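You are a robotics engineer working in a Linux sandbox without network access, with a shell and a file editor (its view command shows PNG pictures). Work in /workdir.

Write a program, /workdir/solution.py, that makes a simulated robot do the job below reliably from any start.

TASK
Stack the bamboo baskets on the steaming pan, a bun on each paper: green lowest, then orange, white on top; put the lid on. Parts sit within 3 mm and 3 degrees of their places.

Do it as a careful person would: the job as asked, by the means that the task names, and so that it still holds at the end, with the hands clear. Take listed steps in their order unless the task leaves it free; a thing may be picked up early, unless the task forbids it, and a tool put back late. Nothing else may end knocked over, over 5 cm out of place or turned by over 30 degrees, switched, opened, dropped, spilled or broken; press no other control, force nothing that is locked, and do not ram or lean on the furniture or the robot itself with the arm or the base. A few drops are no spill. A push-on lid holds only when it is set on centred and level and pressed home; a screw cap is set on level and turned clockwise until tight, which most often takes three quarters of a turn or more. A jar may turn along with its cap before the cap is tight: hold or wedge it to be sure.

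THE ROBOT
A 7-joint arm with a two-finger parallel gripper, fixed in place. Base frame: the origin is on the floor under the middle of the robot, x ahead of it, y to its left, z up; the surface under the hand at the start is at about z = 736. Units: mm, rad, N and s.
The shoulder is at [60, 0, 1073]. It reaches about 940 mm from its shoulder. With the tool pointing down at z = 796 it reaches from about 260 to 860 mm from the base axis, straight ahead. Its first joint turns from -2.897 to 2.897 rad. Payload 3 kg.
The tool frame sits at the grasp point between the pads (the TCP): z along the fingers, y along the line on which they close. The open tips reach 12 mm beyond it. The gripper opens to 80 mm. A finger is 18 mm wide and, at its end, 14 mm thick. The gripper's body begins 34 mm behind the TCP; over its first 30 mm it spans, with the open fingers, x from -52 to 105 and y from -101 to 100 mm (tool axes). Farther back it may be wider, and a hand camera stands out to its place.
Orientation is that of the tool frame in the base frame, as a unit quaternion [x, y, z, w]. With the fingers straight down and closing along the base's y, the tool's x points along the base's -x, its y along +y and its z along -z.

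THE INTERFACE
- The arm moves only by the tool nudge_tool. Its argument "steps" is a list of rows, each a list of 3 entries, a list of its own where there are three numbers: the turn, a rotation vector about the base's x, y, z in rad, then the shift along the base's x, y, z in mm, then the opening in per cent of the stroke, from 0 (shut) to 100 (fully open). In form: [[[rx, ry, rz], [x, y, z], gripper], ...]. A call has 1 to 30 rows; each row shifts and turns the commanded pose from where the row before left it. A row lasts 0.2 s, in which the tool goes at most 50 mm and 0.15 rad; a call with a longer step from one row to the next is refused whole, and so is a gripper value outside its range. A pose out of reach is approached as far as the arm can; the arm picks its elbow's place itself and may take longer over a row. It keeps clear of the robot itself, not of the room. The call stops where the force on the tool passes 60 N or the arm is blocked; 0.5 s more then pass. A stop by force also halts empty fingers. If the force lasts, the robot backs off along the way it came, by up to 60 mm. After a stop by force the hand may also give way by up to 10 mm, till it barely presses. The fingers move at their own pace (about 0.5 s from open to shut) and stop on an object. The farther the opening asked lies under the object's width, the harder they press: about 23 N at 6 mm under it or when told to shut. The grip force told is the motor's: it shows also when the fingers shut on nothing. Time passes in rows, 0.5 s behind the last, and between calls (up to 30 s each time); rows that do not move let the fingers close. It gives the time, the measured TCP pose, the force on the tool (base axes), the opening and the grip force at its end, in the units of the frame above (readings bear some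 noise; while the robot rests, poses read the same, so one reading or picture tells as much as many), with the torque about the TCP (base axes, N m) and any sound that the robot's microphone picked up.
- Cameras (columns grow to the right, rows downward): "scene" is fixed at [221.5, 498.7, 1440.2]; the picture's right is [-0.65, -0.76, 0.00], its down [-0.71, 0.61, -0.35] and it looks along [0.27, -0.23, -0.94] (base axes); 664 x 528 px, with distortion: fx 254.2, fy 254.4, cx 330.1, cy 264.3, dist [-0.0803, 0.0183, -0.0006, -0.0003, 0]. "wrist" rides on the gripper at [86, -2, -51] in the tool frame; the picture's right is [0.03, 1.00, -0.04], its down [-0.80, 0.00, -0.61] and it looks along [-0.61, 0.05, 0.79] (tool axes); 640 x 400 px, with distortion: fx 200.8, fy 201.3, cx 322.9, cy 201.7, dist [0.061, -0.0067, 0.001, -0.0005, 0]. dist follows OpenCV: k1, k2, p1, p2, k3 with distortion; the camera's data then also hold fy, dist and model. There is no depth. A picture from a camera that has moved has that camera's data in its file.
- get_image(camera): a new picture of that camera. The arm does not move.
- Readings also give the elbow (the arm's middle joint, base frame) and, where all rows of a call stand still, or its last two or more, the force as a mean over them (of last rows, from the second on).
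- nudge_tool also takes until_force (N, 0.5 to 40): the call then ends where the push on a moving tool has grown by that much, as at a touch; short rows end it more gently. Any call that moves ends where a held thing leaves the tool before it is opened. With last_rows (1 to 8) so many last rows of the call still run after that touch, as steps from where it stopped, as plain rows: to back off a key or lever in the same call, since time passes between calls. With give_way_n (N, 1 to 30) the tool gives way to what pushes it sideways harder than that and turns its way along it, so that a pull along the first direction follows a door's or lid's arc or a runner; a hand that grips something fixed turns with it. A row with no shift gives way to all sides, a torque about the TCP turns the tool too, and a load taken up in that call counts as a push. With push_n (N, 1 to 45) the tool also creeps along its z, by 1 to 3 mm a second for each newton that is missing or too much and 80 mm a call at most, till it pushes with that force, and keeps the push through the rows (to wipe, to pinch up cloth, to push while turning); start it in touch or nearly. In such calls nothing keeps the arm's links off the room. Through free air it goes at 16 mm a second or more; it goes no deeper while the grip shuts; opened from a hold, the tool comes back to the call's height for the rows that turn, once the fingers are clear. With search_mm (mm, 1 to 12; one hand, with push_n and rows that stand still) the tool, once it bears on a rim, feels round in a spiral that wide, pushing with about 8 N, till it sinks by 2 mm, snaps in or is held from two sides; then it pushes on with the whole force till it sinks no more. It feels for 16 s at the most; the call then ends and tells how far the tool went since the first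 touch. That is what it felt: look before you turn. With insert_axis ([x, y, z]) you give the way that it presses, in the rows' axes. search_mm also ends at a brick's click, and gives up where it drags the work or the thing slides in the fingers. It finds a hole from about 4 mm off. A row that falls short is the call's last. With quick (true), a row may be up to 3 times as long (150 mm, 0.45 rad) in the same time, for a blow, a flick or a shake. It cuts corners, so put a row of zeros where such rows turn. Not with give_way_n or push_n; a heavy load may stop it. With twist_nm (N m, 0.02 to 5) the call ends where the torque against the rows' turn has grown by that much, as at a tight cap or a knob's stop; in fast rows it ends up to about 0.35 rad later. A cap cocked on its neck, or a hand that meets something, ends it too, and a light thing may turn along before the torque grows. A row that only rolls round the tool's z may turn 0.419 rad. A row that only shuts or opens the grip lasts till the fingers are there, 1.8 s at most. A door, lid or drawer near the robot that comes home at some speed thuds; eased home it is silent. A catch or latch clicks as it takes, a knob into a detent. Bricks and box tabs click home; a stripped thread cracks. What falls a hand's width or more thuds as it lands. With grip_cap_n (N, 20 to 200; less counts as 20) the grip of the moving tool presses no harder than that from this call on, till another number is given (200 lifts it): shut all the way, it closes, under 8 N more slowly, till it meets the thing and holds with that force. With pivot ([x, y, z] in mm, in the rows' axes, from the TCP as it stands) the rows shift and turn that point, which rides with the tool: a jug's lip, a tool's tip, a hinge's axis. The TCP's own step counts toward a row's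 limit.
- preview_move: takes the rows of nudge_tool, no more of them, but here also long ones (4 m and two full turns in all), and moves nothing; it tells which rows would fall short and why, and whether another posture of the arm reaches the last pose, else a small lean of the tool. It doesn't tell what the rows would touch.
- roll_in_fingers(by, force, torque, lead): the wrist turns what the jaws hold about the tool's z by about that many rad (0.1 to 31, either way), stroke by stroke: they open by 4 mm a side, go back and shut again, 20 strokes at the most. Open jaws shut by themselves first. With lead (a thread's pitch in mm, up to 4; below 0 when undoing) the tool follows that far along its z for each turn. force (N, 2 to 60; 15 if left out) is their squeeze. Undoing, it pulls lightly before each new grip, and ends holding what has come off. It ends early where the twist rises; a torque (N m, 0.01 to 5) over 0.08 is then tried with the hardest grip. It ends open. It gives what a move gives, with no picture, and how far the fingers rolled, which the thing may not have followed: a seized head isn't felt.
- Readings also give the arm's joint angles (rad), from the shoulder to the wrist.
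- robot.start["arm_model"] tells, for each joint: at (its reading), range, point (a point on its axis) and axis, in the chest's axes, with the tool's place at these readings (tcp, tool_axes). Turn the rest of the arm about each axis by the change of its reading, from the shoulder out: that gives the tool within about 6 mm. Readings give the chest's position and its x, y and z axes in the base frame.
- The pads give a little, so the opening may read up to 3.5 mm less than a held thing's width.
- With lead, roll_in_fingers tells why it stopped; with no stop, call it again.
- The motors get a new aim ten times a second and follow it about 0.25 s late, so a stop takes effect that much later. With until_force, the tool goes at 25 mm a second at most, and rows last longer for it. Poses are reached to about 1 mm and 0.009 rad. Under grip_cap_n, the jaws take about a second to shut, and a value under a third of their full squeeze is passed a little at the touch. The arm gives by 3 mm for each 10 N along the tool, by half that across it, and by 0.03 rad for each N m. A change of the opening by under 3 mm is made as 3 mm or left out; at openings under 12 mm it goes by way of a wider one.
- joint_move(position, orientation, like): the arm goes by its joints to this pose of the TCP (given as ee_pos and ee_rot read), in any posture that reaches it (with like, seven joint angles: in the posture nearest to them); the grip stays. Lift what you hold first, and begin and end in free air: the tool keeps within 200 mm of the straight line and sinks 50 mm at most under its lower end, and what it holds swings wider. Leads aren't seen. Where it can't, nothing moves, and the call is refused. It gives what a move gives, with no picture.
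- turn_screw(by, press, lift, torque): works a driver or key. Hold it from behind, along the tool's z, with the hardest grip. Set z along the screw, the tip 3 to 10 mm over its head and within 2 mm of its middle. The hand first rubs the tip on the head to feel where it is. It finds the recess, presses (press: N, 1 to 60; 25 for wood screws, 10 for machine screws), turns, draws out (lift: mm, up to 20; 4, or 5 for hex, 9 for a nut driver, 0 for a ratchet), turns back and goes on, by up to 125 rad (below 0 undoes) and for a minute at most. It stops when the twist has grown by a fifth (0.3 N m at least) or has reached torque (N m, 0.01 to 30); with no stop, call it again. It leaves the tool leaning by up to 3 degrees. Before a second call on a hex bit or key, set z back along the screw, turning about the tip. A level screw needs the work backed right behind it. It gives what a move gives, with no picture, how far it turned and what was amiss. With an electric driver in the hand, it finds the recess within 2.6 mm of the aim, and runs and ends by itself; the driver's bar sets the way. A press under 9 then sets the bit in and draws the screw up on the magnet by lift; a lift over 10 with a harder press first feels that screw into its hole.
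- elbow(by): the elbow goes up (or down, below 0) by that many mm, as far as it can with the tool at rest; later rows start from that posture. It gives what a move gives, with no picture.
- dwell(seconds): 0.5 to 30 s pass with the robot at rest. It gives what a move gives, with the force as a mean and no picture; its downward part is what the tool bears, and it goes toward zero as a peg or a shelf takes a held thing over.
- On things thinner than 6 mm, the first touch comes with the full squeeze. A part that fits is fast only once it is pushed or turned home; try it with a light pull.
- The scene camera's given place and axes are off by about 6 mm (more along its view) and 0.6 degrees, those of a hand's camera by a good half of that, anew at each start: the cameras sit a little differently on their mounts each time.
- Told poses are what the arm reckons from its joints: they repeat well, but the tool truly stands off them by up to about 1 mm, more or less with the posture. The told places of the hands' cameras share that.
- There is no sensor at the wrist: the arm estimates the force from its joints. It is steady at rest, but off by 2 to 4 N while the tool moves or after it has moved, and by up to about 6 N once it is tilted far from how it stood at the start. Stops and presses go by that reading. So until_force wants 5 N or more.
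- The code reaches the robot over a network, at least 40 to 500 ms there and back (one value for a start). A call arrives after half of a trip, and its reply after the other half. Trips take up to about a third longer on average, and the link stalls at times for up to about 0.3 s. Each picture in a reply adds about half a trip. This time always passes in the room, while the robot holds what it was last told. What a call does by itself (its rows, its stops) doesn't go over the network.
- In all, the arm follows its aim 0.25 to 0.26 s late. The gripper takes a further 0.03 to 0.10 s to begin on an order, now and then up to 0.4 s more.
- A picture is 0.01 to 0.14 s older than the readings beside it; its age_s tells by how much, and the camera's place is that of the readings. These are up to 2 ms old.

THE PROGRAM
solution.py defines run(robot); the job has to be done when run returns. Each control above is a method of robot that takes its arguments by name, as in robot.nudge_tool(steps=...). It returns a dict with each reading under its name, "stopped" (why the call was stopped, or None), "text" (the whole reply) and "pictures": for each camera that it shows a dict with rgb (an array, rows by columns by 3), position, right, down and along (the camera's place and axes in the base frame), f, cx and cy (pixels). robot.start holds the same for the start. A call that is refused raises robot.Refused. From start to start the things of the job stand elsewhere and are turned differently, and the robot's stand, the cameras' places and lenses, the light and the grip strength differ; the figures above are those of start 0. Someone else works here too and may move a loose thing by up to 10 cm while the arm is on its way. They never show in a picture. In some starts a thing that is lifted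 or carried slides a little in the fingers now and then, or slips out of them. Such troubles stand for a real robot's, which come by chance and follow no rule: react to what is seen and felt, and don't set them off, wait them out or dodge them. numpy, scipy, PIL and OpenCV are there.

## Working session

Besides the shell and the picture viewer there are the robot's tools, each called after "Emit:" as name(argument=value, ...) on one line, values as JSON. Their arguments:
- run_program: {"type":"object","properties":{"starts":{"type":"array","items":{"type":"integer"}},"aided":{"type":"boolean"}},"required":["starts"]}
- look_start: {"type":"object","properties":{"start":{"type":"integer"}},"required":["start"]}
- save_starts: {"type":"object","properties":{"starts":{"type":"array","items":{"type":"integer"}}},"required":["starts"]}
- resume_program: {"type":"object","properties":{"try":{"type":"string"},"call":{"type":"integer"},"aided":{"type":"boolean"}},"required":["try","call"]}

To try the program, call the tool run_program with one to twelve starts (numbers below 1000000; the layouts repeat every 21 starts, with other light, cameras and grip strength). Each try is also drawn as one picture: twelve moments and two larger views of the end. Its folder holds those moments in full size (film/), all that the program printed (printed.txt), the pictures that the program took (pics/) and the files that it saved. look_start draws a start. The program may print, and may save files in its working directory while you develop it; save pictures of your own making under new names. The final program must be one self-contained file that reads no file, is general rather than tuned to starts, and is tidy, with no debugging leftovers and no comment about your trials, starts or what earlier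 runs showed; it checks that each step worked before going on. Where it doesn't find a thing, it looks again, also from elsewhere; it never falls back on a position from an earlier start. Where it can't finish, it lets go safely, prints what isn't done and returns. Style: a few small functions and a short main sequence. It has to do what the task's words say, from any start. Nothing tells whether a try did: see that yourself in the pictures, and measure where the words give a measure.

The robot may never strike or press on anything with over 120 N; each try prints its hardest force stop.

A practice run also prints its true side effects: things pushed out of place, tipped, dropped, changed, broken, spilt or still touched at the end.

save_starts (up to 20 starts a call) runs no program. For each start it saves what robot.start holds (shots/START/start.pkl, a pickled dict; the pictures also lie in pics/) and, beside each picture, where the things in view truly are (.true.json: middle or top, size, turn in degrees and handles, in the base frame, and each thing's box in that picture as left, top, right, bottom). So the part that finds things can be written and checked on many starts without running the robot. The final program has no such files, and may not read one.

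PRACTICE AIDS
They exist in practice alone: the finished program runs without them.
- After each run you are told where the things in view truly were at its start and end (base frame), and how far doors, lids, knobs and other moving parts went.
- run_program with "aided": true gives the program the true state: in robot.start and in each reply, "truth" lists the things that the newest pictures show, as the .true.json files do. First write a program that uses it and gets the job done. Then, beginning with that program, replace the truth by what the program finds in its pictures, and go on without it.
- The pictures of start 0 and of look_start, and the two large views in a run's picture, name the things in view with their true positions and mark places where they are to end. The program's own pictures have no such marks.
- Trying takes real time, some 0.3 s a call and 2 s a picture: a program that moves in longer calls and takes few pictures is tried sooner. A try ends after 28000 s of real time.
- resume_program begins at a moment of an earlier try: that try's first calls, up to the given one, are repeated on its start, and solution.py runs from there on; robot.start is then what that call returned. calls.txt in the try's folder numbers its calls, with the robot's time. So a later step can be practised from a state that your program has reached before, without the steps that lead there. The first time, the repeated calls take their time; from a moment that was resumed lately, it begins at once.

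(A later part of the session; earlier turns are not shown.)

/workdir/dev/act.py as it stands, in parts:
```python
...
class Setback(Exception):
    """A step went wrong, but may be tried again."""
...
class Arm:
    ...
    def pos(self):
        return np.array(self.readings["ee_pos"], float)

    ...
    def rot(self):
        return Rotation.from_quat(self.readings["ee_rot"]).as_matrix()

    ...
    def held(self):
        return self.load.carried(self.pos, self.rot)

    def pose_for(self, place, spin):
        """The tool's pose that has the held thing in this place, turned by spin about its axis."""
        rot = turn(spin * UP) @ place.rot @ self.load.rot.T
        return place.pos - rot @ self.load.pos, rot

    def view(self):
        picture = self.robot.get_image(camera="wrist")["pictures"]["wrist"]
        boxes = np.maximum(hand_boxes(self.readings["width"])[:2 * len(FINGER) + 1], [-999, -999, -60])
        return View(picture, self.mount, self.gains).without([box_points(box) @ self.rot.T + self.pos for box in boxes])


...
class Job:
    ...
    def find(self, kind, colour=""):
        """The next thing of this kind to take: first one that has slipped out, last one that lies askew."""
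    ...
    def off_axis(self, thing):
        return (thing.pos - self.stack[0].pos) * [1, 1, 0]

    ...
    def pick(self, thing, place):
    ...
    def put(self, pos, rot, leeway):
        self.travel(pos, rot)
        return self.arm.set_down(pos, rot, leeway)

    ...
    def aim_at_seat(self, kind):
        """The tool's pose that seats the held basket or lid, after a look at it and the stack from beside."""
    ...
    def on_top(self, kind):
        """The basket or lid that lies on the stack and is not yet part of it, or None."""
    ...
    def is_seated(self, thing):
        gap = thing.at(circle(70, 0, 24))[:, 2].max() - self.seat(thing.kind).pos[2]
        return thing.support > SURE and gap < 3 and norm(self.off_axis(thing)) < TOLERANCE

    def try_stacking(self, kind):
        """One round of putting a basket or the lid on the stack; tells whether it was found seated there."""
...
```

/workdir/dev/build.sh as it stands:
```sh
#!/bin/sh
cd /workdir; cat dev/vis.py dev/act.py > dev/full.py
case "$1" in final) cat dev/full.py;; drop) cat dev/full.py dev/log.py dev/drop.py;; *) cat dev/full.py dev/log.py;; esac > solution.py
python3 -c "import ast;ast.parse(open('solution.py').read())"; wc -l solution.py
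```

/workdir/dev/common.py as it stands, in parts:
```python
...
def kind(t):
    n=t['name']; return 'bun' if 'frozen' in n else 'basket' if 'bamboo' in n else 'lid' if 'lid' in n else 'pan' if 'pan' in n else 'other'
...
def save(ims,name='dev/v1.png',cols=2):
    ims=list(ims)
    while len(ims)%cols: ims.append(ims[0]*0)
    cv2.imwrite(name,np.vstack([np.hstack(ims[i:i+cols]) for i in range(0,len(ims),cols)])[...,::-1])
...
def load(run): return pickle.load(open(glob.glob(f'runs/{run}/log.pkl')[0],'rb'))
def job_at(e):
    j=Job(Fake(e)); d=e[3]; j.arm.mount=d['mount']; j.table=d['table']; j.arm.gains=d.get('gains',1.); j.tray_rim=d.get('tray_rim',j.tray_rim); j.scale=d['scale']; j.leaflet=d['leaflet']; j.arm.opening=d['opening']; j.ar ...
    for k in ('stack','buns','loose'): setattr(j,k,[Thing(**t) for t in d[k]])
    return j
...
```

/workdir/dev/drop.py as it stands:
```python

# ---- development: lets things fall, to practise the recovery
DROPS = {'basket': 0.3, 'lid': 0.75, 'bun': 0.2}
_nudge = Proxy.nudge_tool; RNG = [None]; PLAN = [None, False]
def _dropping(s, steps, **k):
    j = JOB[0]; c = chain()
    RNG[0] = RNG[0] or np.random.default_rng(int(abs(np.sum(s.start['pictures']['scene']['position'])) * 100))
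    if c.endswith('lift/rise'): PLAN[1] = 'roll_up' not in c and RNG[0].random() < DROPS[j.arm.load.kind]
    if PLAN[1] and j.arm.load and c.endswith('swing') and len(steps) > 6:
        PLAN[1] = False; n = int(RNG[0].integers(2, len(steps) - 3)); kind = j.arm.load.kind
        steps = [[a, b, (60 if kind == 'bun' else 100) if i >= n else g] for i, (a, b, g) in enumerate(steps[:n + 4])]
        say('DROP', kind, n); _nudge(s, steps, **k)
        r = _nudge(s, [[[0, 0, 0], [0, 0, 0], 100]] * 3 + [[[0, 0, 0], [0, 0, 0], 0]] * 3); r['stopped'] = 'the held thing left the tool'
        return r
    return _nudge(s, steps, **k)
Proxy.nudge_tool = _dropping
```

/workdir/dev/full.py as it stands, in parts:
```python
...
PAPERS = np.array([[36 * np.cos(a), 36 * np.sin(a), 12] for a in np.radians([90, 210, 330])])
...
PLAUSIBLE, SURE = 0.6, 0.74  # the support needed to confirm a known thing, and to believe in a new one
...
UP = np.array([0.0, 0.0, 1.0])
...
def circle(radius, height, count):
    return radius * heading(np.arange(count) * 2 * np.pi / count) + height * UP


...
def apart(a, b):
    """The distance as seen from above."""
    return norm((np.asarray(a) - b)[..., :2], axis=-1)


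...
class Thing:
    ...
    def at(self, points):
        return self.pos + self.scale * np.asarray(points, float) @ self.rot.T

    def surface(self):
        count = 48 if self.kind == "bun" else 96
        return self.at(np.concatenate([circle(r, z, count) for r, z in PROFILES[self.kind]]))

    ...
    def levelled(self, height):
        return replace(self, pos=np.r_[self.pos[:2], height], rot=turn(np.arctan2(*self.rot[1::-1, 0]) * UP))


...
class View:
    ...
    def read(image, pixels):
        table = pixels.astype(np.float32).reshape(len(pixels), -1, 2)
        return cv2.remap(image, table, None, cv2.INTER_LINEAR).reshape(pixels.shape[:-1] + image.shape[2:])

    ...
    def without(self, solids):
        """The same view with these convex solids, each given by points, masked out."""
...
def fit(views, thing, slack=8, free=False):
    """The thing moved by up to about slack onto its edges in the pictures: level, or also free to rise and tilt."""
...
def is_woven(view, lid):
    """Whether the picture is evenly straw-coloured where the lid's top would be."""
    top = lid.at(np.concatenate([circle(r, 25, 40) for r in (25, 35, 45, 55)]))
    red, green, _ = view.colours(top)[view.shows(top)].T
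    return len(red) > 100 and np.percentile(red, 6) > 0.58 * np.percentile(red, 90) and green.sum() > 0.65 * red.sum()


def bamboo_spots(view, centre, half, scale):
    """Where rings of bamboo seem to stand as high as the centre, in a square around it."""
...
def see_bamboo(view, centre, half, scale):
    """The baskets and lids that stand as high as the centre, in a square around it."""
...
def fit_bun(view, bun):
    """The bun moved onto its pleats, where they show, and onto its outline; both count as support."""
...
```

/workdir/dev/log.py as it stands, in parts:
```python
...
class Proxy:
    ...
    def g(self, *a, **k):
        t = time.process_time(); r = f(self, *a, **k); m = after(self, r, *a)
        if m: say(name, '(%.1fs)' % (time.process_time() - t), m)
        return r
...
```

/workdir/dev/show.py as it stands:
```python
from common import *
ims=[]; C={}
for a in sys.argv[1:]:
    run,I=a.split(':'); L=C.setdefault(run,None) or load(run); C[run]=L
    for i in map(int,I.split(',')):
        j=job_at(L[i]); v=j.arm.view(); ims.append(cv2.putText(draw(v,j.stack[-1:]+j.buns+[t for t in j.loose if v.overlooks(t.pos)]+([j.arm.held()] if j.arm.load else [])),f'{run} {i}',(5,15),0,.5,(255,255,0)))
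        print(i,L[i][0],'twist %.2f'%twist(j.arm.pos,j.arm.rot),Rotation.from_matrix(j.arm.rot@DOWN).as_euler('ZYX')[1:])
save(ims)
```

```bash
cd /workdir && grep -n "^on_top\|^hold.* basket\|^hold.* lid\|SETBACK\|PIC.*aim_at\|PIC.*set_bun\|^see_top" runs/024_start76/trace.txt | cut -c1-140 | sed 's/ (0\..s)//; s/ttilt/tt/' | awk -F: '$1>470' | head -64; grep -h "^calib" runs/02[14]*/trace.txt | cut -c17-70,95-
```

```text
473:   #354 PIC 111 try_filling/set_bun
474:see_top None
475:SETBACK the stack is not where it was
478:see_top basket [573.9 262.9 886.6] sup 0.79 tilt 0.0 err [-0.1 -0.1 -1.3] tt 0 diff [-0.1 -0.1]
481:   #358 PIC 113 try_filling/set_bun
482:see_top basket [574.5 263.6 886.6] sup 0.74 tilt 0.0 err [ 0.5  0.6 -1.3] tt 0 diff [0.6 0.7]
490:see_top basket [574.2 263.  886.6] sup 0.82 tilt 0.0 err [ 0.2 -0.  -1.3] tt 0 diff [0.3 0. ]
505:   #375 PIC 117 try_filling/set_bun
506:see_top basket [574.1 264.2 886.6] sup 0.69 tilt 0.0 err [ 0.1  1.2 -1.3] tt 0 diff [-0.1  1.2]
513:see_top basket [574.1 262.7 886.6] sup 0.73 tilt 0.0 err [ 0.1 -0.3 -1.3] tt 0 diff [-0.1 -0.3]
529:   #391 PIC 121 try_filling/set_bun
530:see_top None
531:SETBACK the stack is not where it was
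534:see_top basket [573.7 263.  886.6] sup 0.73 tilt 0.0 err [-0.3 -0.  -1.3] tt 0 diff [-0.4  0.3]
539:   #395 PIC 123 try_filling/set_bun
540:see_top None
541:SETBACK the stack is not where it was
544:see_top basket [574.1 262.8 886.6] sup 0.73 tilt 0.0 err [ 0.1 -0.2 -1.3] tt 0 diff [ 0.3 -0.2]
549:   #399 PIC 125 try_filling/set_bun
550:see_top basket [573.9 261.5 886.6] sup 0.61 tilt 0.0 err [-0.1 -1.5 -1.3] tt 0 diff [-0.1 -1.3]
559:see_top basket [574.  262.8 886.6] sup 0.67 tilt 0.0 err [-0.  -0.2 -1.3] tt 0 diff [-0.1 -0. ]
566:see_top basket [574.  262.2 886.6] sup 0.65 tilt 0.0 err [-0.  -0.8 -1.3] tt 0 diff [ 0.  -0.6]
567:on_top None
576:hold lid [572.5 642.5 733.7] sup 1.00 tilt 0.0 err [-1.5  0.5  0.5] tt 0 local [14.   0.1 45.6]
579:   #418 PIC 130 try_stacking/aim_at_seat
580:hold lid [409.1 295.1 964. ] sup 0.72 tilt 1.2 err [-0.2  2.2 -2.2] tt 0 local [14.   1.4 48.6]
581:see_top None
583:   #420 PIC 131 try_stacking/aim_at_seat
584:hold lid [ 362.3  301.1 1032.6] sup 0.75 tilt 2.4 err [-0.5  1.1 -1.6] tt 1 local [14.9  0.3 48.3]
585:see_top None
587:   #422 PIC 132 try_stacking/aim_at_seat
588:hold lid [ 311.8  312.2 1112.2] sup 0.63 tilt 1.5 err [-1.   0.5 -1. ] tt 2 local [14.3  1.2 47.2]
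589:see_top None
590:SETBACK the stack is not where it was
592:   #424 PIC 133 try_stacking/aim_at_seat
593:hold lid [410.4 294.5 965.5] sup 0.74 tilt 1.2 err [-1.   1.3 -2.7] tt 1 local [14.2  1.7 49.1]
594:see_top None
596:   #426 PIC 134 try_stacking/aim_at_seat
597:hold lid [ 361.8  301.2 1033.4] sup 0.68 tilt 1.8 err [-0.2  1.1 -1.8] tt 1 local [14.9  0.6 48. ]
598:see_top None
600:   #428 PIC 135 try_stacking/aim_at_seat
601:see_top None
602:SETBACK the stack is not where it was
604:   #430 PIC 136 try_stacking/aim_at_seat
605:hold lid [410.5 294.4 965.2] sup 0.74 tilt 0.9 err [-0.4  2.  -2. ] tt 2 local [14.7  1.3 48.3]
606:see_top None
608:   #432 PIC 137 try_stacking/aim_at_seat
609:hold lid [ 361.5  302.3 1033.8] sup 0.73 tilt 1.8 err [-0.1  1.  -1.4] tt 2 local [15.1  0.4 47.9]
610:see_top None
612:   #434 PIC 138 try_stacking/aim_at_seat
613:see_top None
614:SETBACK the stack is not where it was
616:   #436 PIC 139 try_stacking/aim_at_seat
617:hold lid [410.5 294.3 967.7] sup 0.70 tilt 1.5 err [ 0.1  1.9 -1.5] tt 2 local [14.5  1.3 48.4]
618:see_top None
620:   #438 PIC 140 try_stacking/aim_at_seat
621:hold lid [ 361.5  302.2 1034.7] sup 0.73 tilt 1.2 err [-0.1  1.1 -0.5] tt 2 local [14.6  0.9 47.3]
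622:see_top None
624:   #440 PIC 141 try_stacking/aim_at_seat
625:see_top None
626:SETBACK the stack is not where it was
628:   #442 PIC 142 try_stacking/aim_at_seat
629:hold lid [410.5 294.3 966.5] sup 0.72 tilt 1.2 err [ 0.1  2.1 -1.7] tt 2 local [14.3  1.6 48.8]
630:see_top None
 scale 0.977 table 734.7 [-1.6 -2.9  0.1] pan [522.9 3t 0.0 err [-0.1  0.1 -1. ] ttilt 0
 scale 1.023 table 730.8 [-0.5  1.4  3.1] pan [570.3 -t 0.0 err [ 0.3  0.3 -0.5] ttilt 0
 scale 0.929 table 742.2 [-2.3  1.3  7.7] pan [447.5  t 0.0 err [-0.5  0.  -0. ] ttilt 0
 scale 1.078 table 747.3 [ 1.7 -1.   8.1] pan [598.3 2t 0.0 err [ 0.3 -0.7  0.8] ttilt 0
 scale 0.991 table 742.5 [-0.9  1.4 -4. ] pan [494.8 4t 0.0 err [-0.2  0.4  0.2] ttilt 0
 scale 0.955 table 731.7 [-0.3 -3.9 -2.4] pan [544.  3t 0.0 err [ 0.   0.1 -0.8] ttilt 0
 scale 1.049 table 734.4 [2.4 0.6 0.3] pan [375.9 548..0 err [-0.1  0.1 -0.1] ttilt 0
 scale 1.077 table 742.4 [ 3.7 -1.5 -0.5] pan [ 570.  tilt 0.0 err [ 0.  -1.1  0.9] ttilt 0
 scale 0.937 table 735.0 [-4.8  0.2  3.4] pan [ 505.9 tilt 0.0 err [-1.1  1.  -0. ] ttilt 0
 scale 1.010 table 741.8 [-3.5  1.6  6.1] pan [645.9 -t 0.0 err [-0.1 -0.1  0.2] ttilt 0
 scale 1.001 table 743.8 [-1.3  1.5  3.3] pan [467.8 3t 0.0 err [-0.2 -1.6 -0.1] ttilt 0
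 scale 0.991 table 742.5 [-0.8  1.4 -4. ] pan [494.8 4t 0.0 err [-0.2  0.4  0.2] ttilt 0
 scale 0.930 table 733.3 [-0.1 -0.5 -0.7] pan [488.2 4t 0.0 err [ 0.2 -1.1 -1. ] ttilt 0
 scale 1.009 table 738.5 [1.4 2.2 3.1] pan [443.1 458..0 err [ 0.1 -0.5 -0.2] ttilt 0
 scale 1.047 table 733.7 [-2.8 -1.4 -9.4] pan [572.3 2t 0.0 err [-0.7  0.8  0.2] ttilt 0
 scale 0.957 table 737.3 [-1.5 -4.4 -4.5] pan [492.1 4t 0.0 err [ 0.1 -0.5 -0.1] ttilt 0
 scale 0.958 table 744.0 [1.9 1.4 2.8] pan [517.  380..0 err [-0.   0.1  0.7] ttilt 0
 scale 1.009 table 746.4 [-2.3 -2.2  8.8] pan [503.  3t 0.0 err [ 0.   0.1 -0.3] ttilt 0
 scale 0.943 table 731.1 [ 3.5 -2.2  1.7] pan [ 532.7 tilt 0.0 err [-0.3  0.1  0.3] ttilt 0
 scale 0.969 table 733.3 [0.3 2.9 4.9] pan [512.9 297..0 err [0.9 0.4 1.3] ttilt 0
 scale 0.994 table 741.6 [-2.  -1.2  1.5] pan [555.1 -t 0.0 err [ 0.1  0.8 -0.6] ttilt 0
 scale 1.024 table 746.4 [-0.8  0.7  4.8] pan [482.3 4t 0.0 err [ 0.3 -0.2  0.2] ttilt 0
```

```bash
cd /workdir && python3 dev/show.py 024_start76:111,121,128,130,131,43
```

```text
111 try_filling/set_bun twist 0.38 [-0.2  0. ]
121 try_filling/set_bun twist 1.51 [ 0.2 -0. ]
128 try_stacking/find/find_standing/look_closely/look twist 1.23 [ 0.36 -0.  ]
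130 try_stacking/aim_at_seat twist 0.69 [-0.3 -0. ]
131 try_stacking/aim_at_seat twist 0.61 [-0.31 -0.02]
43 try_stacking/on_top/check_from_sides/look twist 2.29 [-0.3 -0. ]
```

View /workdir/dev/v1.png

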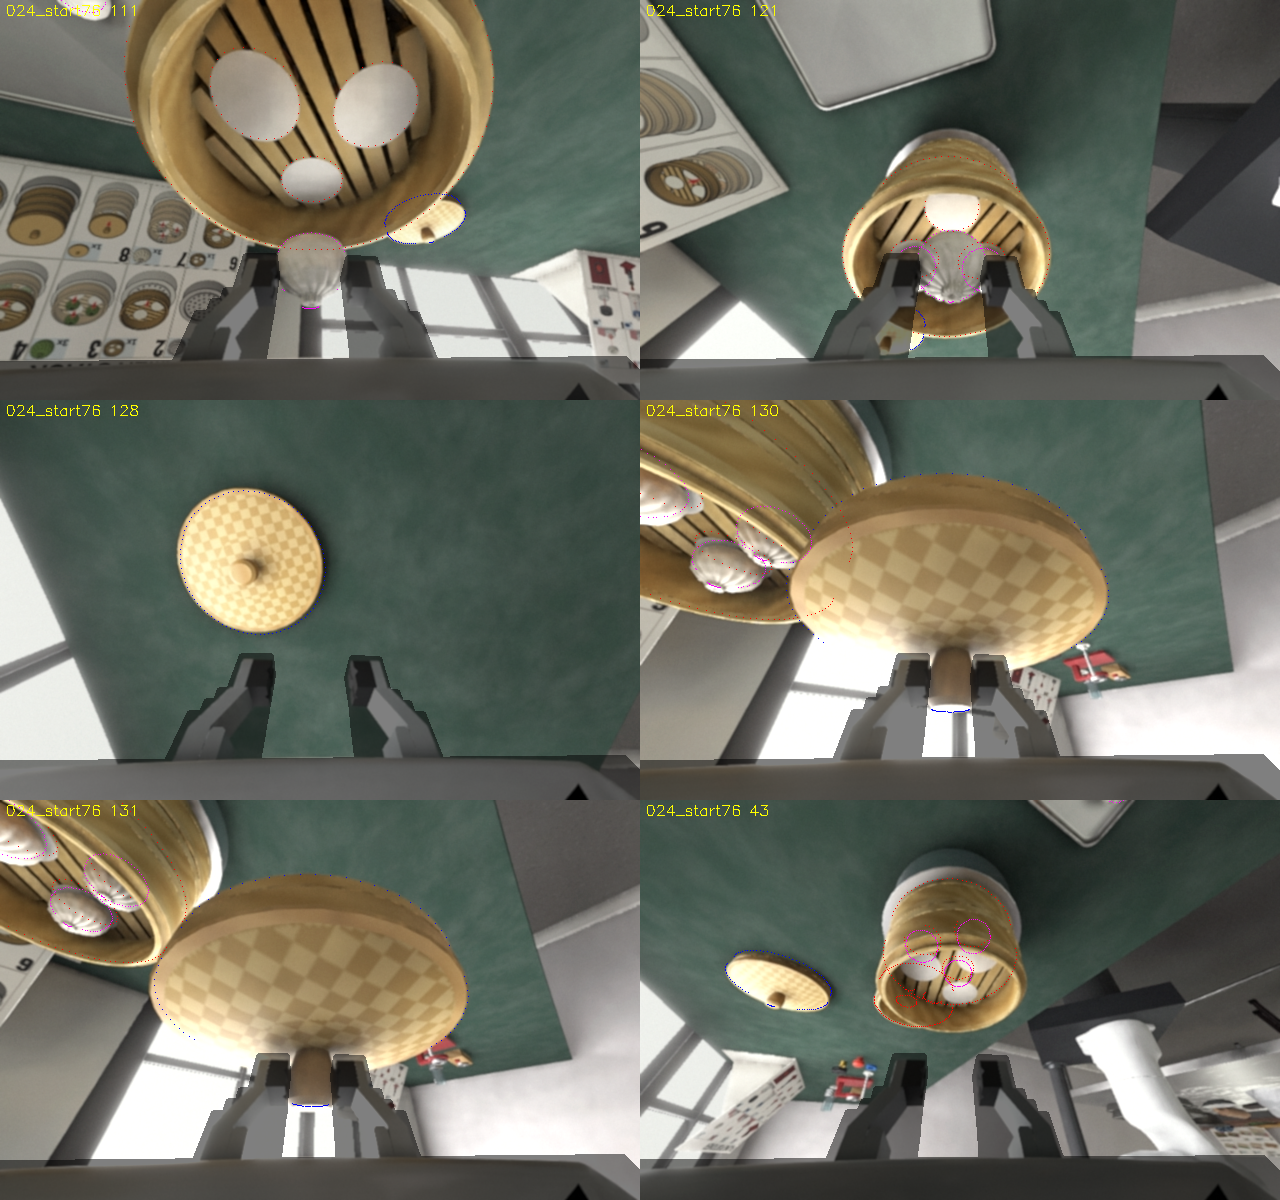

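```bash
cd /workdir && cat > dev/t35.py <<'E'
from common import *
import full
for d in sorted(sum((glob.glob(f'runs/{a}*') for a in sys.argv[1:]),[])):
    L=pickle.load(open(d+'/log.pkl','rb')); s=L[-1][3]['scale']; T=L[-1][1]['truth']
    Z=[np.array(x['size'])/{'basket':[150,150,50],'lid':[150,150,55]}[kind(x)] for x in T if kind(x) in('basket','lid')]
    B=sorted(x['centre'][2] for x in T if kind(x)=='basket'); P=[x for e in L for x in e[1]['truth'] if kind(x)=='pan'][0]
    import re
    t=open(d+'/trace.txt').read().split('\n'); S={'aim':[], 'set_bun':[], 'inspect':[]}
    for l in t:
        if 'PIC' in l: k=next((k for k in S if k in l),None)
        if l.startswith('see_top') and k and ' pan ' not in l: S[k].append(float(re.search(r'sup (\S+)',l)[1]) if 'sup' in l else 0)
    print(d[5:],'est %.3f size %.3f height %.3f pan %.3f'%(s,Z[0][0],(B[-1]-P['centre'][2])/(58+88+25-32),P['size'][0]/171.2),' '.join('%s %.2f/%.2f'%(k,min(v),np.median(v)) for k,v in S.items()),'f %.1f'%L[0][1]['pictures']['wrist']['f'])
E
python3 dev/t35.py 021 024
```

```text
021_start63 est 0.977 size 0.980 height 0.978 pan 0.981 aim 0.88/0.88 set_bun 0.72/0.79 inspect 0.87/0.91 f 239.9
021_start64 est 1.023 size 1.020 height 1.014 pan 1.022 aim 0.86/0.93 set_bun 0.70/0.89 inspect 0.81/0.91 f 202.3
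021_start65 est 0.929 size 0.927 height 0.928 pan 0.935 aim 0.77/0.92 set_bun 0.75/0.83 inspect 0.72/0.91 f 234.7
021_start66 est 1.078 size 1.080 height 1.086 pan 1.086 aim 0.85/0.86 set_bun 0.70/0.87 inspect 0.74/0.89 f 206.8
021_start67 est 0.991 size 0.993 height 0.993 pan 0.999 aim 0.82/0.84 set_bun 0.77/0.88 inspect 0.91/0.93 f 201.4
021_start68 est 0.955 size 0.947 height 0.950 pan 0.952 aim 0.89/0.89 set_bun 0.83/0.92 inspect 0.91/0.94 f 178.2
021_start69 est 1.049 size 1.047 height 1.043 pan 1.051 aim 0.90/0.93 set_bun 0.77/0.85 inspect 0.84/0.94 f 194.1
021_start70 est 1.077 size 1.080 height 1.079 pan 1.081 aim 0.82/0.91 set_bun 0.84/0.88 inspect 0.84/0.93 f 219.2
021_start71 est 0.937 size 0.933 height 0.935 pan 0.940 aim 0.79/0.85 set_bun 0.68/0.83 inspect 0.86/0.92 f 164.2
021_start72 est 1.010 size 1.007 height 1.007 pan 1.016 aim 0.84/0.93 set_bun 0.79/0.85 inspect 0.88/0.93 f 176.0
021_start73 est 1.001 size 1.000 height 1.000 pan 1.005 aim 0.86/0.89 set_bun 0.71/0.85 inspect 0.90/0.92 f 202.2
024_start67 est 0.991 size 0.993 height 0.993 pan 0.999 aim 0.70/0.93 set_bun 0.80/0.87 inspect 0.90/0.95 f 201.4
024_start74 est 0.930 size 0.933 height 0.928 pan 0.935 aim 0.85/0.92 set_bun 0.80/0.86 inspect 0.88/0.95 f 209.9
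024_start75 est 1.009 size 1.013 height 1.007 pan 1.016 aim 0.90/0.92 set_bun 0.80/0.88 inspect 0.89/0.94 f 185.2
024_start76 est 1.047 size 1.053 height 1.058 pan 1.057 aim 0.00/0.00 set_bun 0.00/0.77 inspect 0.67/0.88 f 209.9
024_start77 est 0.957 size 0.953 height 0.957 pan 0.958 aim 0.67/0.95 set_bun 0.74/0.88 inspect 0.89/0.94 f 216.6
024_start78 est 0.958 size 0.960 height 0.964 pan 0.964 aim 0.81/0.92 set_bun 0.84/0.89 inspect 0.94/0.96 f 201.7
024_start79 est 1.009 size 1.007 height 1.000 pan 1.011 aim 0.86/0.93 set_bun 0.62/0.87 inspect 0.75/0.92 f 192.9
024_start80 est 0.943 size 0.940 height 0.942 pan 0.946 aim 0.90/0.94 set_bun 0.72/0.85 inspect 0.89/0.94 f 212.6
024_start81 est 0.969 size 0.973 height 0.971 pan 0.975 aim 0.77/0.82 set_bun 0.71/0.87 inspect 0.87/0.93 f 211.2
024_start82 est 0.994 size 0.993 height 0.986 pan 0.999 aim 0.78/0.91 set_bun 0.78/0.87 inspect 0.88/0.93 f 186.3
024_start83 est 1.024 size 1.027 height 1.022 pan 1.028 aim 0.76/0.85 set_bun 0.78/0.86 inspect 0.84/0.92 f 217.9
```

```bash
cd /workdir && cat > dev/t36.py <<'E'
from common import *
import os
out=[]
for d in sorted(sum((glob.glob(f'runs/{a}*') for a in sys.argv[1:]),[])):
    if not os.path.exists(d+'/log.pkl'): continue
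    L=pickle.load(open(d+'/log.pkl','rb'))
    for i,(p,e) in enumerate(zip(L,L[1:])):
        if 'aim_at_seat' in e[0] and 'aim_at_seat' not in p[0]:
            j=job_at(e); prior=j.arm.held(); cam=fit([j.arm.view()],prior,10,free=True); k=prior.kind
            h={'basket':25,'lid':27.5}[k]*UP; T=[x for x in e[1]['truth'] if kind(x)==k]
            x=min(T,key=lambda x:norm(prior.at(h)-x['centre'])); 
            P=[y for q in L[:i+2] for y in q[1]['truth'] if kind(y)=='pan'][-1]
            pe=(j.stack[0].pos-P['centre'])*[1,1,0]; R=j.arm.rot; y=R[:,1]*[1,1,0]; y/=norm(y); A=np.array([np.cross(y,UP),y*(np.sign(j.arm.load.pos[1]) if k=='basket' else 1)])
            out.append((d[5:],k,A@(prior.at(h)-x['centre']-pe),A@(cam.at(h)-x['centre']-pe),A@pe))
pickle.dump(out,open('dev/held2.pkl','wb'))
E
python3 dev/t36.py 012 013 014 021 024; cat > dev/t37.py <<'E'
from common import *
out=pickle.load(open('dev/held2.pkl','rb'))
for k in ('basket','lid'):
  for sel in (('012','013','014','021'),('024',)):
    a=np.array([o[2] for o in out if o[1]==k and o[0][:3] in sel]); b=np.array([o[3] for o in out if o[1]==k and o[0][:3] in sel]); ok=(abs(a-b).max(1)<3)&(abs(b).max(1)<4); a,b=a[ok],b[ok]
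    print(k,sel,len(a),(~ok).sum(),'mean prior',a.mean(0),'cam',b.mean(0))
    for w in (0,.25,.5,.75,1): print('  ',w,np.sqrt((((1-w)*a+w*b)**2).mean(0)),abs((1-w)*a+w*b).max(0))
E
python3 dev/t37.py
```

```text
basket ('012', '013', '014', '021') 72 2 mean prior [-0.33  0.12] cam [-0.32 -0.14]
   0 [1.5  0.72] [3.42 2.11]
   0.25 [1.22 0.7 ] [2.87 1.88]
   0.5 [0.97 0.7 ] [2.31 1.64]
   0.75 [0.77 0.71] [1.79 1.47]
   1 [0.69 0.74] [1.86 1.66]
basket ('024',) 41 0 mean prior [ 0.07 -0.1 ] cam [-0.22 -0.5 ]
   0 [1.5  0.59] [2.46 1.42]
   0.25 [1.26 0.62] [2.14 1.39]
   0.5 [1.06 0.68] [1.82 1.42]
   0.75 [0.9  0.76] [1.76 1.65]
   1 [0.83 0.86] [1.78 1.99]
lid ('012', '013', '014', '021') 20 0 mean prior [ 0.22 -0.01] cam [ 0.47 -0.11]
   0 [0.69 0.46] [1.39 1.05]
   0.25 [0.68 0.42] [1.37 0.95]
   0.5 [0.69 0.39] [1.35 0.84]
   0.75 [0.73 0.38] [1.34 0.8 ]
   1 [0.8  0.39] [1.41 0.89]
lid ('024',) 11 0 mean prior [ 0.35 -0.01] cam [0.45 0.02]
   0 [0.71 0.65] [1.16 1.06]
   0.25 [0.74 0.64] [1.49 0.98]
   0.5 [0.8  0.64] [1.82 0.94]
   0.75 [0.88 0.66] [2.15 1.03]
   1 [0.99 0.7 ] [2.48 1.17]
```

```bash
cd /workdir && cat > dev/t38.py <<'E'
from common import *
import os,re
B={True:[],False:[]}; LID=[]; U={'same':[],'next':[]}; mean=[]
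for d in sorted(sum((glob.glob(f'runs/{a}*') for a in sys.argv[1:]),[])):
    if not os.path.exists(d+'/log.pkl'): continue
    t=open(d+'/trace.txt').read()
    ax=[(k,np.array(o.split(),float)[:2],ok=='True') for k,o,ok in re.findall(r'^on_top \S+ (basket|lid) .*?off \[(.*?)\] axis \[.*?\] (\w+)',t,re.M)]
    for a,b in zip(ax,ax[1:]):
        if norm(a[1])<4 and norm(b[1])<4: (B[a[2]] if b[0]=='basket' else LID).append((a[1],b[1]))
    L=pickle.load(open(d+'/log.pkl','rb')); seq=[]
    for i,e in enumerate(L[:-2]):
        if 'set_bun' in e[0] and 'inspect' in L[i+1][0] and not L[i+1][3]['load']:
            j=job_at(e); P=j.stack[-1].at(PAPERS)-j.off_axis(j.stack[-1])/3; p=P[apart(P,j.arm.held().pos).argmin()]
            T=[x for x in L[i+1][1]['truth'] if kind(x)=='bun' and apart(x['centre'],p)<5 and x['centre'][2]>p[2]]
            m=re.search(r'PIC %d .*?\ninspect_basket.*?\n((?:      \w+bun.*?\n)+)'%(i+1),t,re.S)
            if m:
                Q=np.array([np.array(x.split(),float) for x in re.findall(r'bun \[(.*?)\]',m[1])]); q=Q[apart(Q,p).argmin()]
                if apart(q,p)<4: seq.append((p,(q-p)[:2]))
    for n,(a,b) in enumerate(zip(seq,seq[1:])):
        U['same' if norm(a[0]-b[0])<5 else 'next'].append((a[1],b[1])); mean.append((np.sum([s[1] for s in seq[:n+1]],0)/(n+2),b[1]))
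def rep(n,P):
    a,b=np.array(P).transpose(1,0,2); g=(a*b).sum()/(a*a).sum(); print(n,len(P),'gain %.2f rms %.2f -> %.2f'%(g,np.sqrt((b**2).sum(1).mean()),np.sqrt(((b-g*a)**2).sum(1).mean())))
rep('basket retry',B[False]); rep('basket next',B[True]); rep('lid',LID); rep('bun retry',U['same']); rep('bun next',U['next']); rep('bun mean',mean)
E
python3 dev/t38.py 012 013 014 021 024
```

```text
basket retry 16 gain 0.53 rms 1.56 -> 1.10
basket next 90 gain 0.23 rms 0.97 -> 0.95
lid 42 gain 0.05 rms 0.71 -> 0.71
bun retry 13 gain 0.14 rms 1.20 -> 1.16
bun next 359 gain 0.00 rms 0.89 -> 0.89
bun mean 372 gain 0.24 rms 0.91 -> 0.90
```

```bash
cd /workdir && cat > dev/t39.py <<'E'
from common import *
L=load('024_start76')
for i,e in enumerate(L):
    if i>108 and i<137 and any(k in e[0] for k in('set_bun','aim_at','inspect')):
        j=job_at(e); v=j.arm.view()
        if j.arm.load:
            h=fit([v],j.arm.held(),10,free=True) if 'aim' in e[0] else j.arm.held(); v=v.without([h.surface()])
        v=v.without([b.surface() for b in j.buns]); top=j.stack[-1]; a=fit([v],top,5); b=fit([v],a,5,free=True)
        wrong=[fit([v],replace(top,pos=top.pos+s),5) for s in np.r_[circle(25,0,6),circle(60,0,6)]]
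        wrong=[w for w in wrong if apart(w.pos,top.pos)>8]
        print(i,e[0][-14:],'%.2f'%a.support,a.pos-top.pos,'%.2f'%b.support,b.pos-top.pos,'wrong %.2f %.2f'%(max(w.support for w in wrong),max(f.support for f in (fit([v],w,5,free=True) for w in wrong) if apart(f.pos,top.pos)>8)))
E
python3 dev/t39.py
```

```text
111 illing/set_bun 0.56 [0.82 0.56 0.  ] 0.81 [0.45 0.75 0.76] wrong 0.08 0.08
112 ct_basket/look 0.79 [-0.05 -0.14  0.  ] 0.89 [0.12 0.27 0.94] wrong 0.07 0.05
113 illing/set_bun 0.74 [0.56 0.7  0.  ] 0.82 [0.38 0.89 0.58] wrong 0.07 0.08
114 ct_basket/look 0.83 [0.29 0.04 0.  ] 0.89 [0.41 0.41 0.9 ] wrong 0.05 0.05
117 illing/set_bun 0.69 [-0.13  1.2   0.  ] 0.86 [-0.27  1.42  0.47] wrong 0.12 0.14
118 ct_basket/look 0.73 [-0.07 -0.26  0.  ] 0.92 [0.14 0.21 1.04] wrong 0.06 0.04
121 illing/set_bun 0.56 [-0.21 -1.23  0.  ] 0.88 [-0.25 -0.54  1.38] wrong 0.14 0.17
122 ct_basket/look 0.73 [-0.42  0.25  0.  ] 0.90 [-0.09  0.74  1.07] wrong 0.09 0.09
123 illing/set_bun 0.54 [-0.9  -0.46  0.  ] 0.88 [ 0.21 -0.8   1.5 ] wrong 0.19 0.19
124 ct_basket/look 0.74 [ 0.36 -0.15  0.  ] 0.90 [0.65 0.32 1.03] wrong 0.06 0.08
125 illing/set_bun 0.61 [-0.14 -1.27  0.  ] 0.83 [-0.39 -0.61  1.39] wrong 0.13 0.17
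126 ct_basket/look 0.69 [-0.13 -0.05  0.  ] 0.96 [0.15 0.5  0.94] wrong 0.05 0.05
130 ng/aim_at_seat 0.06 [-0.5   1.23  0.  ] 0.94 [0.82 3.07 2.74] wrong 0.15 0.35
131 ng/aim_at_seat 0.18 [ 1.37 -0.03  0.  ] 0.88 [1.52 3.52 2.98] wrong 0.12 0.18
132 ng/aim_at_seat 0.07 [-0.08  0.7   0.  ] 0.88 [1.03 3.94 4.13] wrong 0.13 0.13
133 ng/aim_at_seat 0.22 [0.74 1.98 0.  ] 0.91 [1.31 3.31 2.01] wrong 0.14 0.38
134 ng/aim_at_seat 0.26 [1.15 1.69 0.  ] 0.86 [1.7  3.73 3.08] wrong 0.12 0.15
135 ng/aim_at_seat 0.07 [0.05 0.77 0.  ] 0.85 [1.02 4.13 3.75] wrong 0.11 0.14
136 ng/aim_at_seat 0.10 [-0.51  1.25  0.  ] 0.91 [0.58 2.92 2.81] wrong 0.21 0.48
```

```bash
cd /workdir && python3 - <<'E'
import sys
sys.path.insert(0,'dev'); from ed import F
a=F('act')
a.r('''            new = fit([view.without([bun.surface() for bun in self.buns])], top, 5)
            if new.support < PLAUSIBLE:
                new = next((t for t in see_bamboo(view, top.pos, 40, self.scale) if t.kind == top.kind), None)
''','''            new = refit(view.without([bun.surface() for bun in self.buns]), top)
            if new.support < PLAUSIBLE:
                new = next((t for t in see_bamboo(view, top.pos, 40, self.scale) if t.kind == top.kind), None)
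''')
a.r('''        seen = fit_bun(self.arm.view(), thing) if thing.kind == "bun" else fit([self.arm.view()], thing, 4)
''','''        seen = (fit_bun if thing.kind == "bun" else refit)(self.arm.view(), thing)
''')
a.r('''(165 + 50 * far) * rot[:, 1] + (35 + 70 * far) * UP, rot)''','''(165 + 50 * far) * rot[:, 1] + far * rot @ [55, 0, -75] + 35 * UP, rot)''')
a.r('''                return self.arm.pose_for(self.seat(kind), spin)
        raise''','''                pos, rot = self.arm.pose_for(self.seat(kind), spin)
                return pos - self.drift, rot
        raise''')
a.r('''gap < 3 and''','''gap < 4 and''')
a.fn('try_stacking','''    def try_stacking(self, kind):
        """One round of putting a basket or the lid on the stack; tells whether it was found seated there."""
        if not self.arm.load:
            thing, seat = self.on_top(kind), self.seat(kind)
            drift, self.drift = self.drift, np.zeros(3)
            if thing and self.is_seated(thing):
                self.stack, self.buns = self.stack + [thing.levelled(seat.pos[2])], []
                return True
            if thing and apart(thing.pos, seat.pos) < 4:
                self.drift = (drift + thing.pos - seat.pos) * [0.5, 0.5, 0]
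            self.pick(thing or self.find(kind), seat)
        if not any(self.put(*self.aim_at_seat(kind), leeway) for leeway in (4, 15)):
            raise Setback(f"the {kind} met something above its seat")
        return False
''')
a.r('''        self.bad_grips = []
''','''        self.bad_grips = []
        self.drift = np.zeros(3)  # by how much a part that is set again is expected to miss its aim
''')
a.save()
v=F('vis')
v.r('''def distinct(guesses):''','''def refit(view, thing):
    """A known basket or lid moved level onto its edges; a small error in its height doesn't count against it."""
    level = fit([view], thing, 5)
    return replace(level, support=max(level.support, fit([view], level, 5, free=True).support))


def distinct(guesses):''')
v.save()
E
dev/build.sh; cat > dev/t40.py <<'E'
from common import *
import os,re,collections
S=collections.defaultdict(list)
for d in sorted(sum((glob.glob(f'runs/{a}*') for a in sys.argv[1:]),[])):
    if not os.path.exists(d+'/log.pkl'): continue
    L=pickle.load(open(d+'/log.pkl','rb')); t=open(d+'/trace.txt').read().split('\n'); last=None
    for l in t:
        m=re.match(r'plan_grip \S+ (green|orange|white|)(basket|lid|bun) \[(.*?)\] sup (\S+)',l)
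        if m: last=m; S['close '+m[1]+m[2]].append((float(m[4]),d[5:],0))
        m=re.match(r'      (\w+bun) .*? sup (\S+)',l)
        if m: S['in '+m[1]].append((float(m[2]),d[5:],0))
        m=re.search(r'PIC (\d+) \S+/pick(/confirm)?$',l)
        if m:
            e=L[int(m[1])]; j=job_at(e); p=np.array(last[3].split(),float); v=j.arm.view()
            th=next((x for x in j.loose if apart(x.pos,p)<1),None)
            if th and any(kind(x)==th.kind and apart(x['centre'],p)<5 for x in e[1]['truth']):
                s=(fit_bun if th.kind=='bun' else refit)(v,th); S['confirm '+th.colour+th.kind].append((round(s.support,2),d[5:],int(m[1])))
for k,v in sorted(S.items()): print(k,len(v),' '.join('%.2f(%s:%d)'%x for x in sorted(v)[:4]),'median %.2f'%np.median([x[0] for x in v]))
E
python3 dev/t40.py 013 014 021 024
```

```text
1208 solution.py
close basket 150 0.72(021_start67:0) 0.84(014_start47:0) 0.86(024_start76:0) 0.86(024_start76:0) median 0.95
close greenbun 138 1.00(014_start15:0) 1.01(013_start44:0) 1.01(021_start63:0) 1.03(014_start47:0) median 1.13
close lid 42 0.70(024_start81:0) 0.85(024_start78:0) 0.90(021_start73:0) 0.94(013_start52:0) median 1.00
close orangebun 136 0.96(021_start68:0) 0.96(021_start68:0) 1.00(021_start68:0) 1.00(021_start68:0) median 1.13
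close whitebun 128 0.85(024_start79:0) 0.86(021_start63:0) 0.86(021_start71:0) 0.88(021_start66:0) median 1.02
confirm basket 125 0.75(021_start64:69) 0.76(013_start52:38) 0.76(014_start59:42) 0.76(021_start69:18) median 0.90
confirm greenbun 128 0.75(021_start67:46) 0.77(021_start63:34) 0.78(014_start47:48) 0.79(013_start9:32) median 1.07
confirm lid 41 0.95(021_start66:81) 0.95(024_start75:84) 0.96(013_start44:82) 0.96(024_start82:85) median 1.00
confirm orangebun 126 0.79(024_start67:55) 0.83(013_start48:53) 0.86(024_start82:55) 0.87(013_start43:56) median 1.06
confirm whitebun 123 0.71(013_start52:73) 0.72(014_start61:69) 0.72(021_start63:82) 0.75(014_start61:73) median 1.01
in greenbun 270 0.91(013_start44:0) 0.97(024_start78:0) 0.98(024_start78:0) 1.02(013_start44:0) median 1.12
in orangebun 262 1.06(024_start78:0) 1.07(013_start15:0) 1.07(013_start44:0) 1.07(014_start51:0) median 1.16
in whitebun 255 0.92(013_start9:0) 0.94(013_start44:0) 0.96(013_start9:0) 0.98(013_start15:0) median 1.11
```

```bash
cd /workdir && for d in runs/02[14]*; do echo -n "${d#runs/}:$(grep -c 'PIC.*look_closely' $d/trace.txt)/$(grep -c 'PIC.*find.*sweep' $d/trace.txt)/$(grep -c '^examine' $d/trace.txt) "; done; echo; grep -n "PIC.*\(look_closely\|sweep\)\|^note\|^plan_grip" runs/024_start81/trace.txt | tail -5 | cut -c1-150; grep -n "PIC.*\(look_closely\|sweep\)\|^note\|^plan_grip" runs/024_start79/trace.txt | tail -22 | cut -c1-120
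```

```text
021_start63:15/0/1 021_start64:13/0/0 021_start65:15/4/0 021_start66:13/0/0 021_start67:17/27/2 021_start68:28/20/3 021_start69:13/0/0 021_start70:13/20/1 021_start71:13/0/0 021_start72:14/12/0 021_start73:13/0/0 024_start67:13/0/1 024_start74:13/3/0 024_start75:15/1/0 024_start76:13/0/0 024_start77:14/0/0 024_start78:13/2/0 024_start79:15/1/0 024_start80:13/0/0 024_start81:13/2/0 024_start82:15/0/0 024_start83:13/0/0 
371:   #262 PIC 81 try_stacking/find/find_standing/sweep/look
372:note (2.4s) seen L known L
374:   #264 PIC 82 try_stacking/find/find_standing/look_closely/look
375:note (2.0s) seen L known L
376:plan_grip (0.3s) lid [621.  572.2 733.3] sup 0.70 tilt 0.0 err [0.  0.2 0.9] ttilt 0 value 11.3 twist 2.35 pitch/roll [0.2, 0.0] stretch 694
288:   #208 PIC 62 try_stacking/find/find_standing/look_closely/look
289:note (1.9s) seen B known BLowww
290:plan_grip (0.4s) basket [514.  734.7 746.4] sup 0.92 tilt 0.0 err [ 0.  -0.3 -0.3] ttilt 0 value 11.2 twist 0.85 pit
319:   #231 PIC 70 try_filling/find/find_standing/look_closely/look
320:note (2.2s) seen ww known Lowww
321:plan_grip (2.5s) whitebun [691.8 189.1 750.5] sup 0.85 tilt 0.0 err [-0.2  0.1 -0.2] ttilt 0 value 8.6 twist -1.16 p
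341:   #246 PIC 74 try_filling/find/find_standing/look_closely/look
342:note (1.7s) seen ww known Loww
343:plan_grip (2.5s) whitebun [811.6  88.3 750.5] sup 0.98 tilt 0.0 err [-0.4  0.3 -0.2] ttilt 0 value 9.0 twist 0.93 pi
364:   #261 PIC 78 try_filling/find/find_standing/look_closely/look
365:note (1.5s) seen w known Low
366:plan_grip (3.0s) whitebun [674.3  19.6 750.5] sup 1.05 tilt 0.0 err [-0.7  0.6 -0.2] ttilt 0 value 8.7 twist 0.32 pi
377:   #267 PIC 81 try_filling/find/find_standing/look_closely/look
378:note (1.7s) seen  known Lo
380:   #269 PIC 82 try_filling/find/find_standing/sweep/look
381:note (2.3s) seen w known Low
383:   #271 PIC 83 try_filling/find/find_standing/look_closely/look
384:note (1.6s) seen w known Low
385:plan_grip (3.5s) whitebun [741.8  51.1 750.5] sup 0.99 tilt 0.0 err [-0.2  0.1 -0.2] ttilt 0 value 9.1 twist 1.14 pi
412:   #289 PIC 88 try_stacking/find/find_standing/look_closely/look
413:note (1.9s) seen L known Lo
414:plan_grip (0.0s) lid [223.7 700.3 746.4] sup 1.00 tilt 0.0 err [-0.3  0.3  0.2] ttilt 0 value 12.0 twist 0.93 pitch/
```

```bash
cd /workdir && python3 dev/show.py 024_start81:80,81,82 024_start79:70; grep -n "PIC.*\(look_closely\|sweep\|fallen\)\|^note\|^find_fallen" runs/021_start72/trace.txt | cut -c1-110 | sed 's/try_[a-z]*.//' | awk 'NR>12' | grep -B6 -A30 -m1 "find.*sweep"
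```

```text
80 try_stacking/find/find_standing/sweep/look twist 1.28 [0.21 0.  ]
81 try_stacking/find/find_standing/sweep/look twist 1.28 [0.2 0. ]
82 try_stacking/find/find_standing/look_closely/look twist 0.28 [0.35 0.  ]
70 try_filling/find/find_standing/look_closely/look twist 1.22 [ 0.34 -0.  ]
298:   #216 PIC 67 find/find_standing/look_closely/look
299:note (2.5s) seen owwww known oowwww
321:   #232 PIC 71 find/find_standing/look_closely/look
322:note (2.5s) seen oww known oowww
344:   #247 PIC 75 find/find_standing/look_closely/look
345:note (2.6s) seen w known ooww
374:   #266 PIC 80 find/find_standing/sweep/look
375:note (2.5s) seen  known oow
377:   #268 PIC 81 find/find_standing/sweep/look
378:note (2.6s) seen L known Lo
380:   #270 PIC 82 find/find_standing/look_closely/look
381:note (2.3s) seen o known oo
383:   #272 PIC 83 find/find_standing/sweep/look
384:note (1.6s) seen o known oo
386:   #274 PIC 84 find/find_standing/sweep/look
387:note (2.3s) seen w known oow
390:   #277 PIC 85 find/find_standing/sweep/look
391:note (2.3s) seen o known ooow
393:   #279 PIC 86 find/find_standing/sweep/look
394:note (2.1s) seen  known ooow
396:   #281 PIC 87 find/find_standing/sweep/look
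397:note (2.3s) seen  known ooow
399:   #283 PIC 88 find/find_standing/sweep/look
400:note (1.9s) seen  known ooow
402:   #285 PIC 89 find/find_standing/sweep/look
403:note (2.3s) seen  known ooow
406:   #288 PIC 90 find/find_standing/sweep/look
407:note (2.3s) seen  known ooow
409:   #290 PIC 91 find/find_standing/sweep/look
410:note (2.5s) seen  known ooow
412:   #292 PIC 92 find/find_standing/sweep/look
413:note (2.1s) seen L known Loow
415:   #294 PIC 93 find/find_standing/look_closely/look
416:note (2.2s) seen L known Loow
```

View /workdir/dev/v1.png

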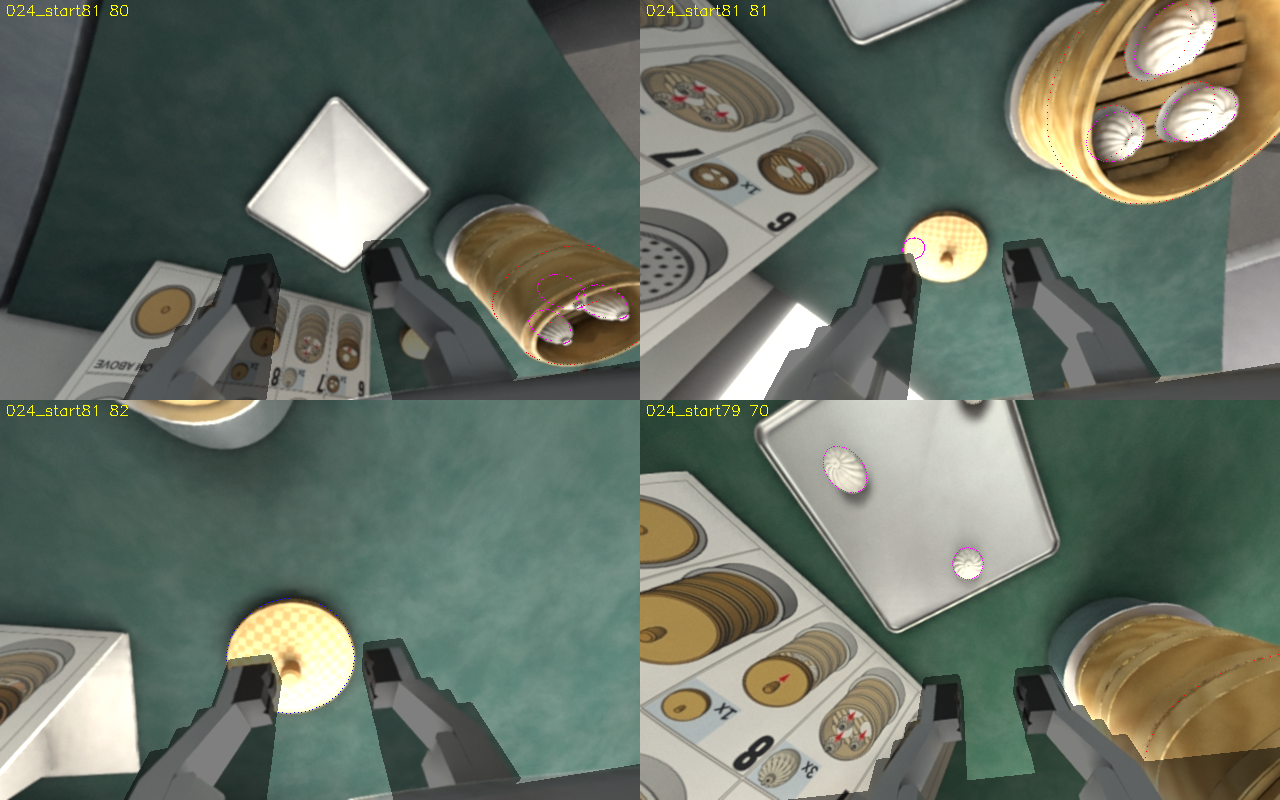

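```bash
cd /workdir && python3 dev/show.py 021_start72:82,93; cat > dev/t41.py <<'E'
from common import *
L=load('021_start72')
for i in (82,93):
    j=job_at(L[i]); v=j.arm.view(); g=[t for t in j.loose if t.kind=='lid'][0]
    v2=v.without([t.surface() for t in j.stack]+[j.leaflet])
    print(g.pos,g.support,fit([v],g,25).support,fit([v2],g,25).support,is_woven(v2,g),bamboo_spots(v2,np.r_[v.pos[:2],j.table],420,j.scale),v.pos)
E
python3 dev/t41.py
```

```text
82 try_stacking/find/find_standing/look_closely/look twist 0.29 [0.35 0.  ]
93 try_stacking/find/find_standing/look_closely/look twist 2.25 [ 0.35 -0.  ]
[904.2  -30.77 741.83] 0.9285714285714286 0.9736842105263158 0.9736842105263158 False [array([893.9 , -29.66, 741.83]), array([649.9 ,  -9.66, 741.83]), array([673.9 , -53.66, 741.83]), array([ 693.9 , -189.66,  741.83]), array([ 713.9 , -253.66,  741.83])] [705.9  -33.66 987.83]
[904.04 -32.09 741.83] 0.7959183673469388 1.0 1.0 True [array([906.26, -30.13, 741.83]), array([630.26, -62.13, 741.83]), array([ 554.26, -102.13,  741.83]), array([550.26, -42.13, 741.83])] [914.26 -38.13 987.44]
```

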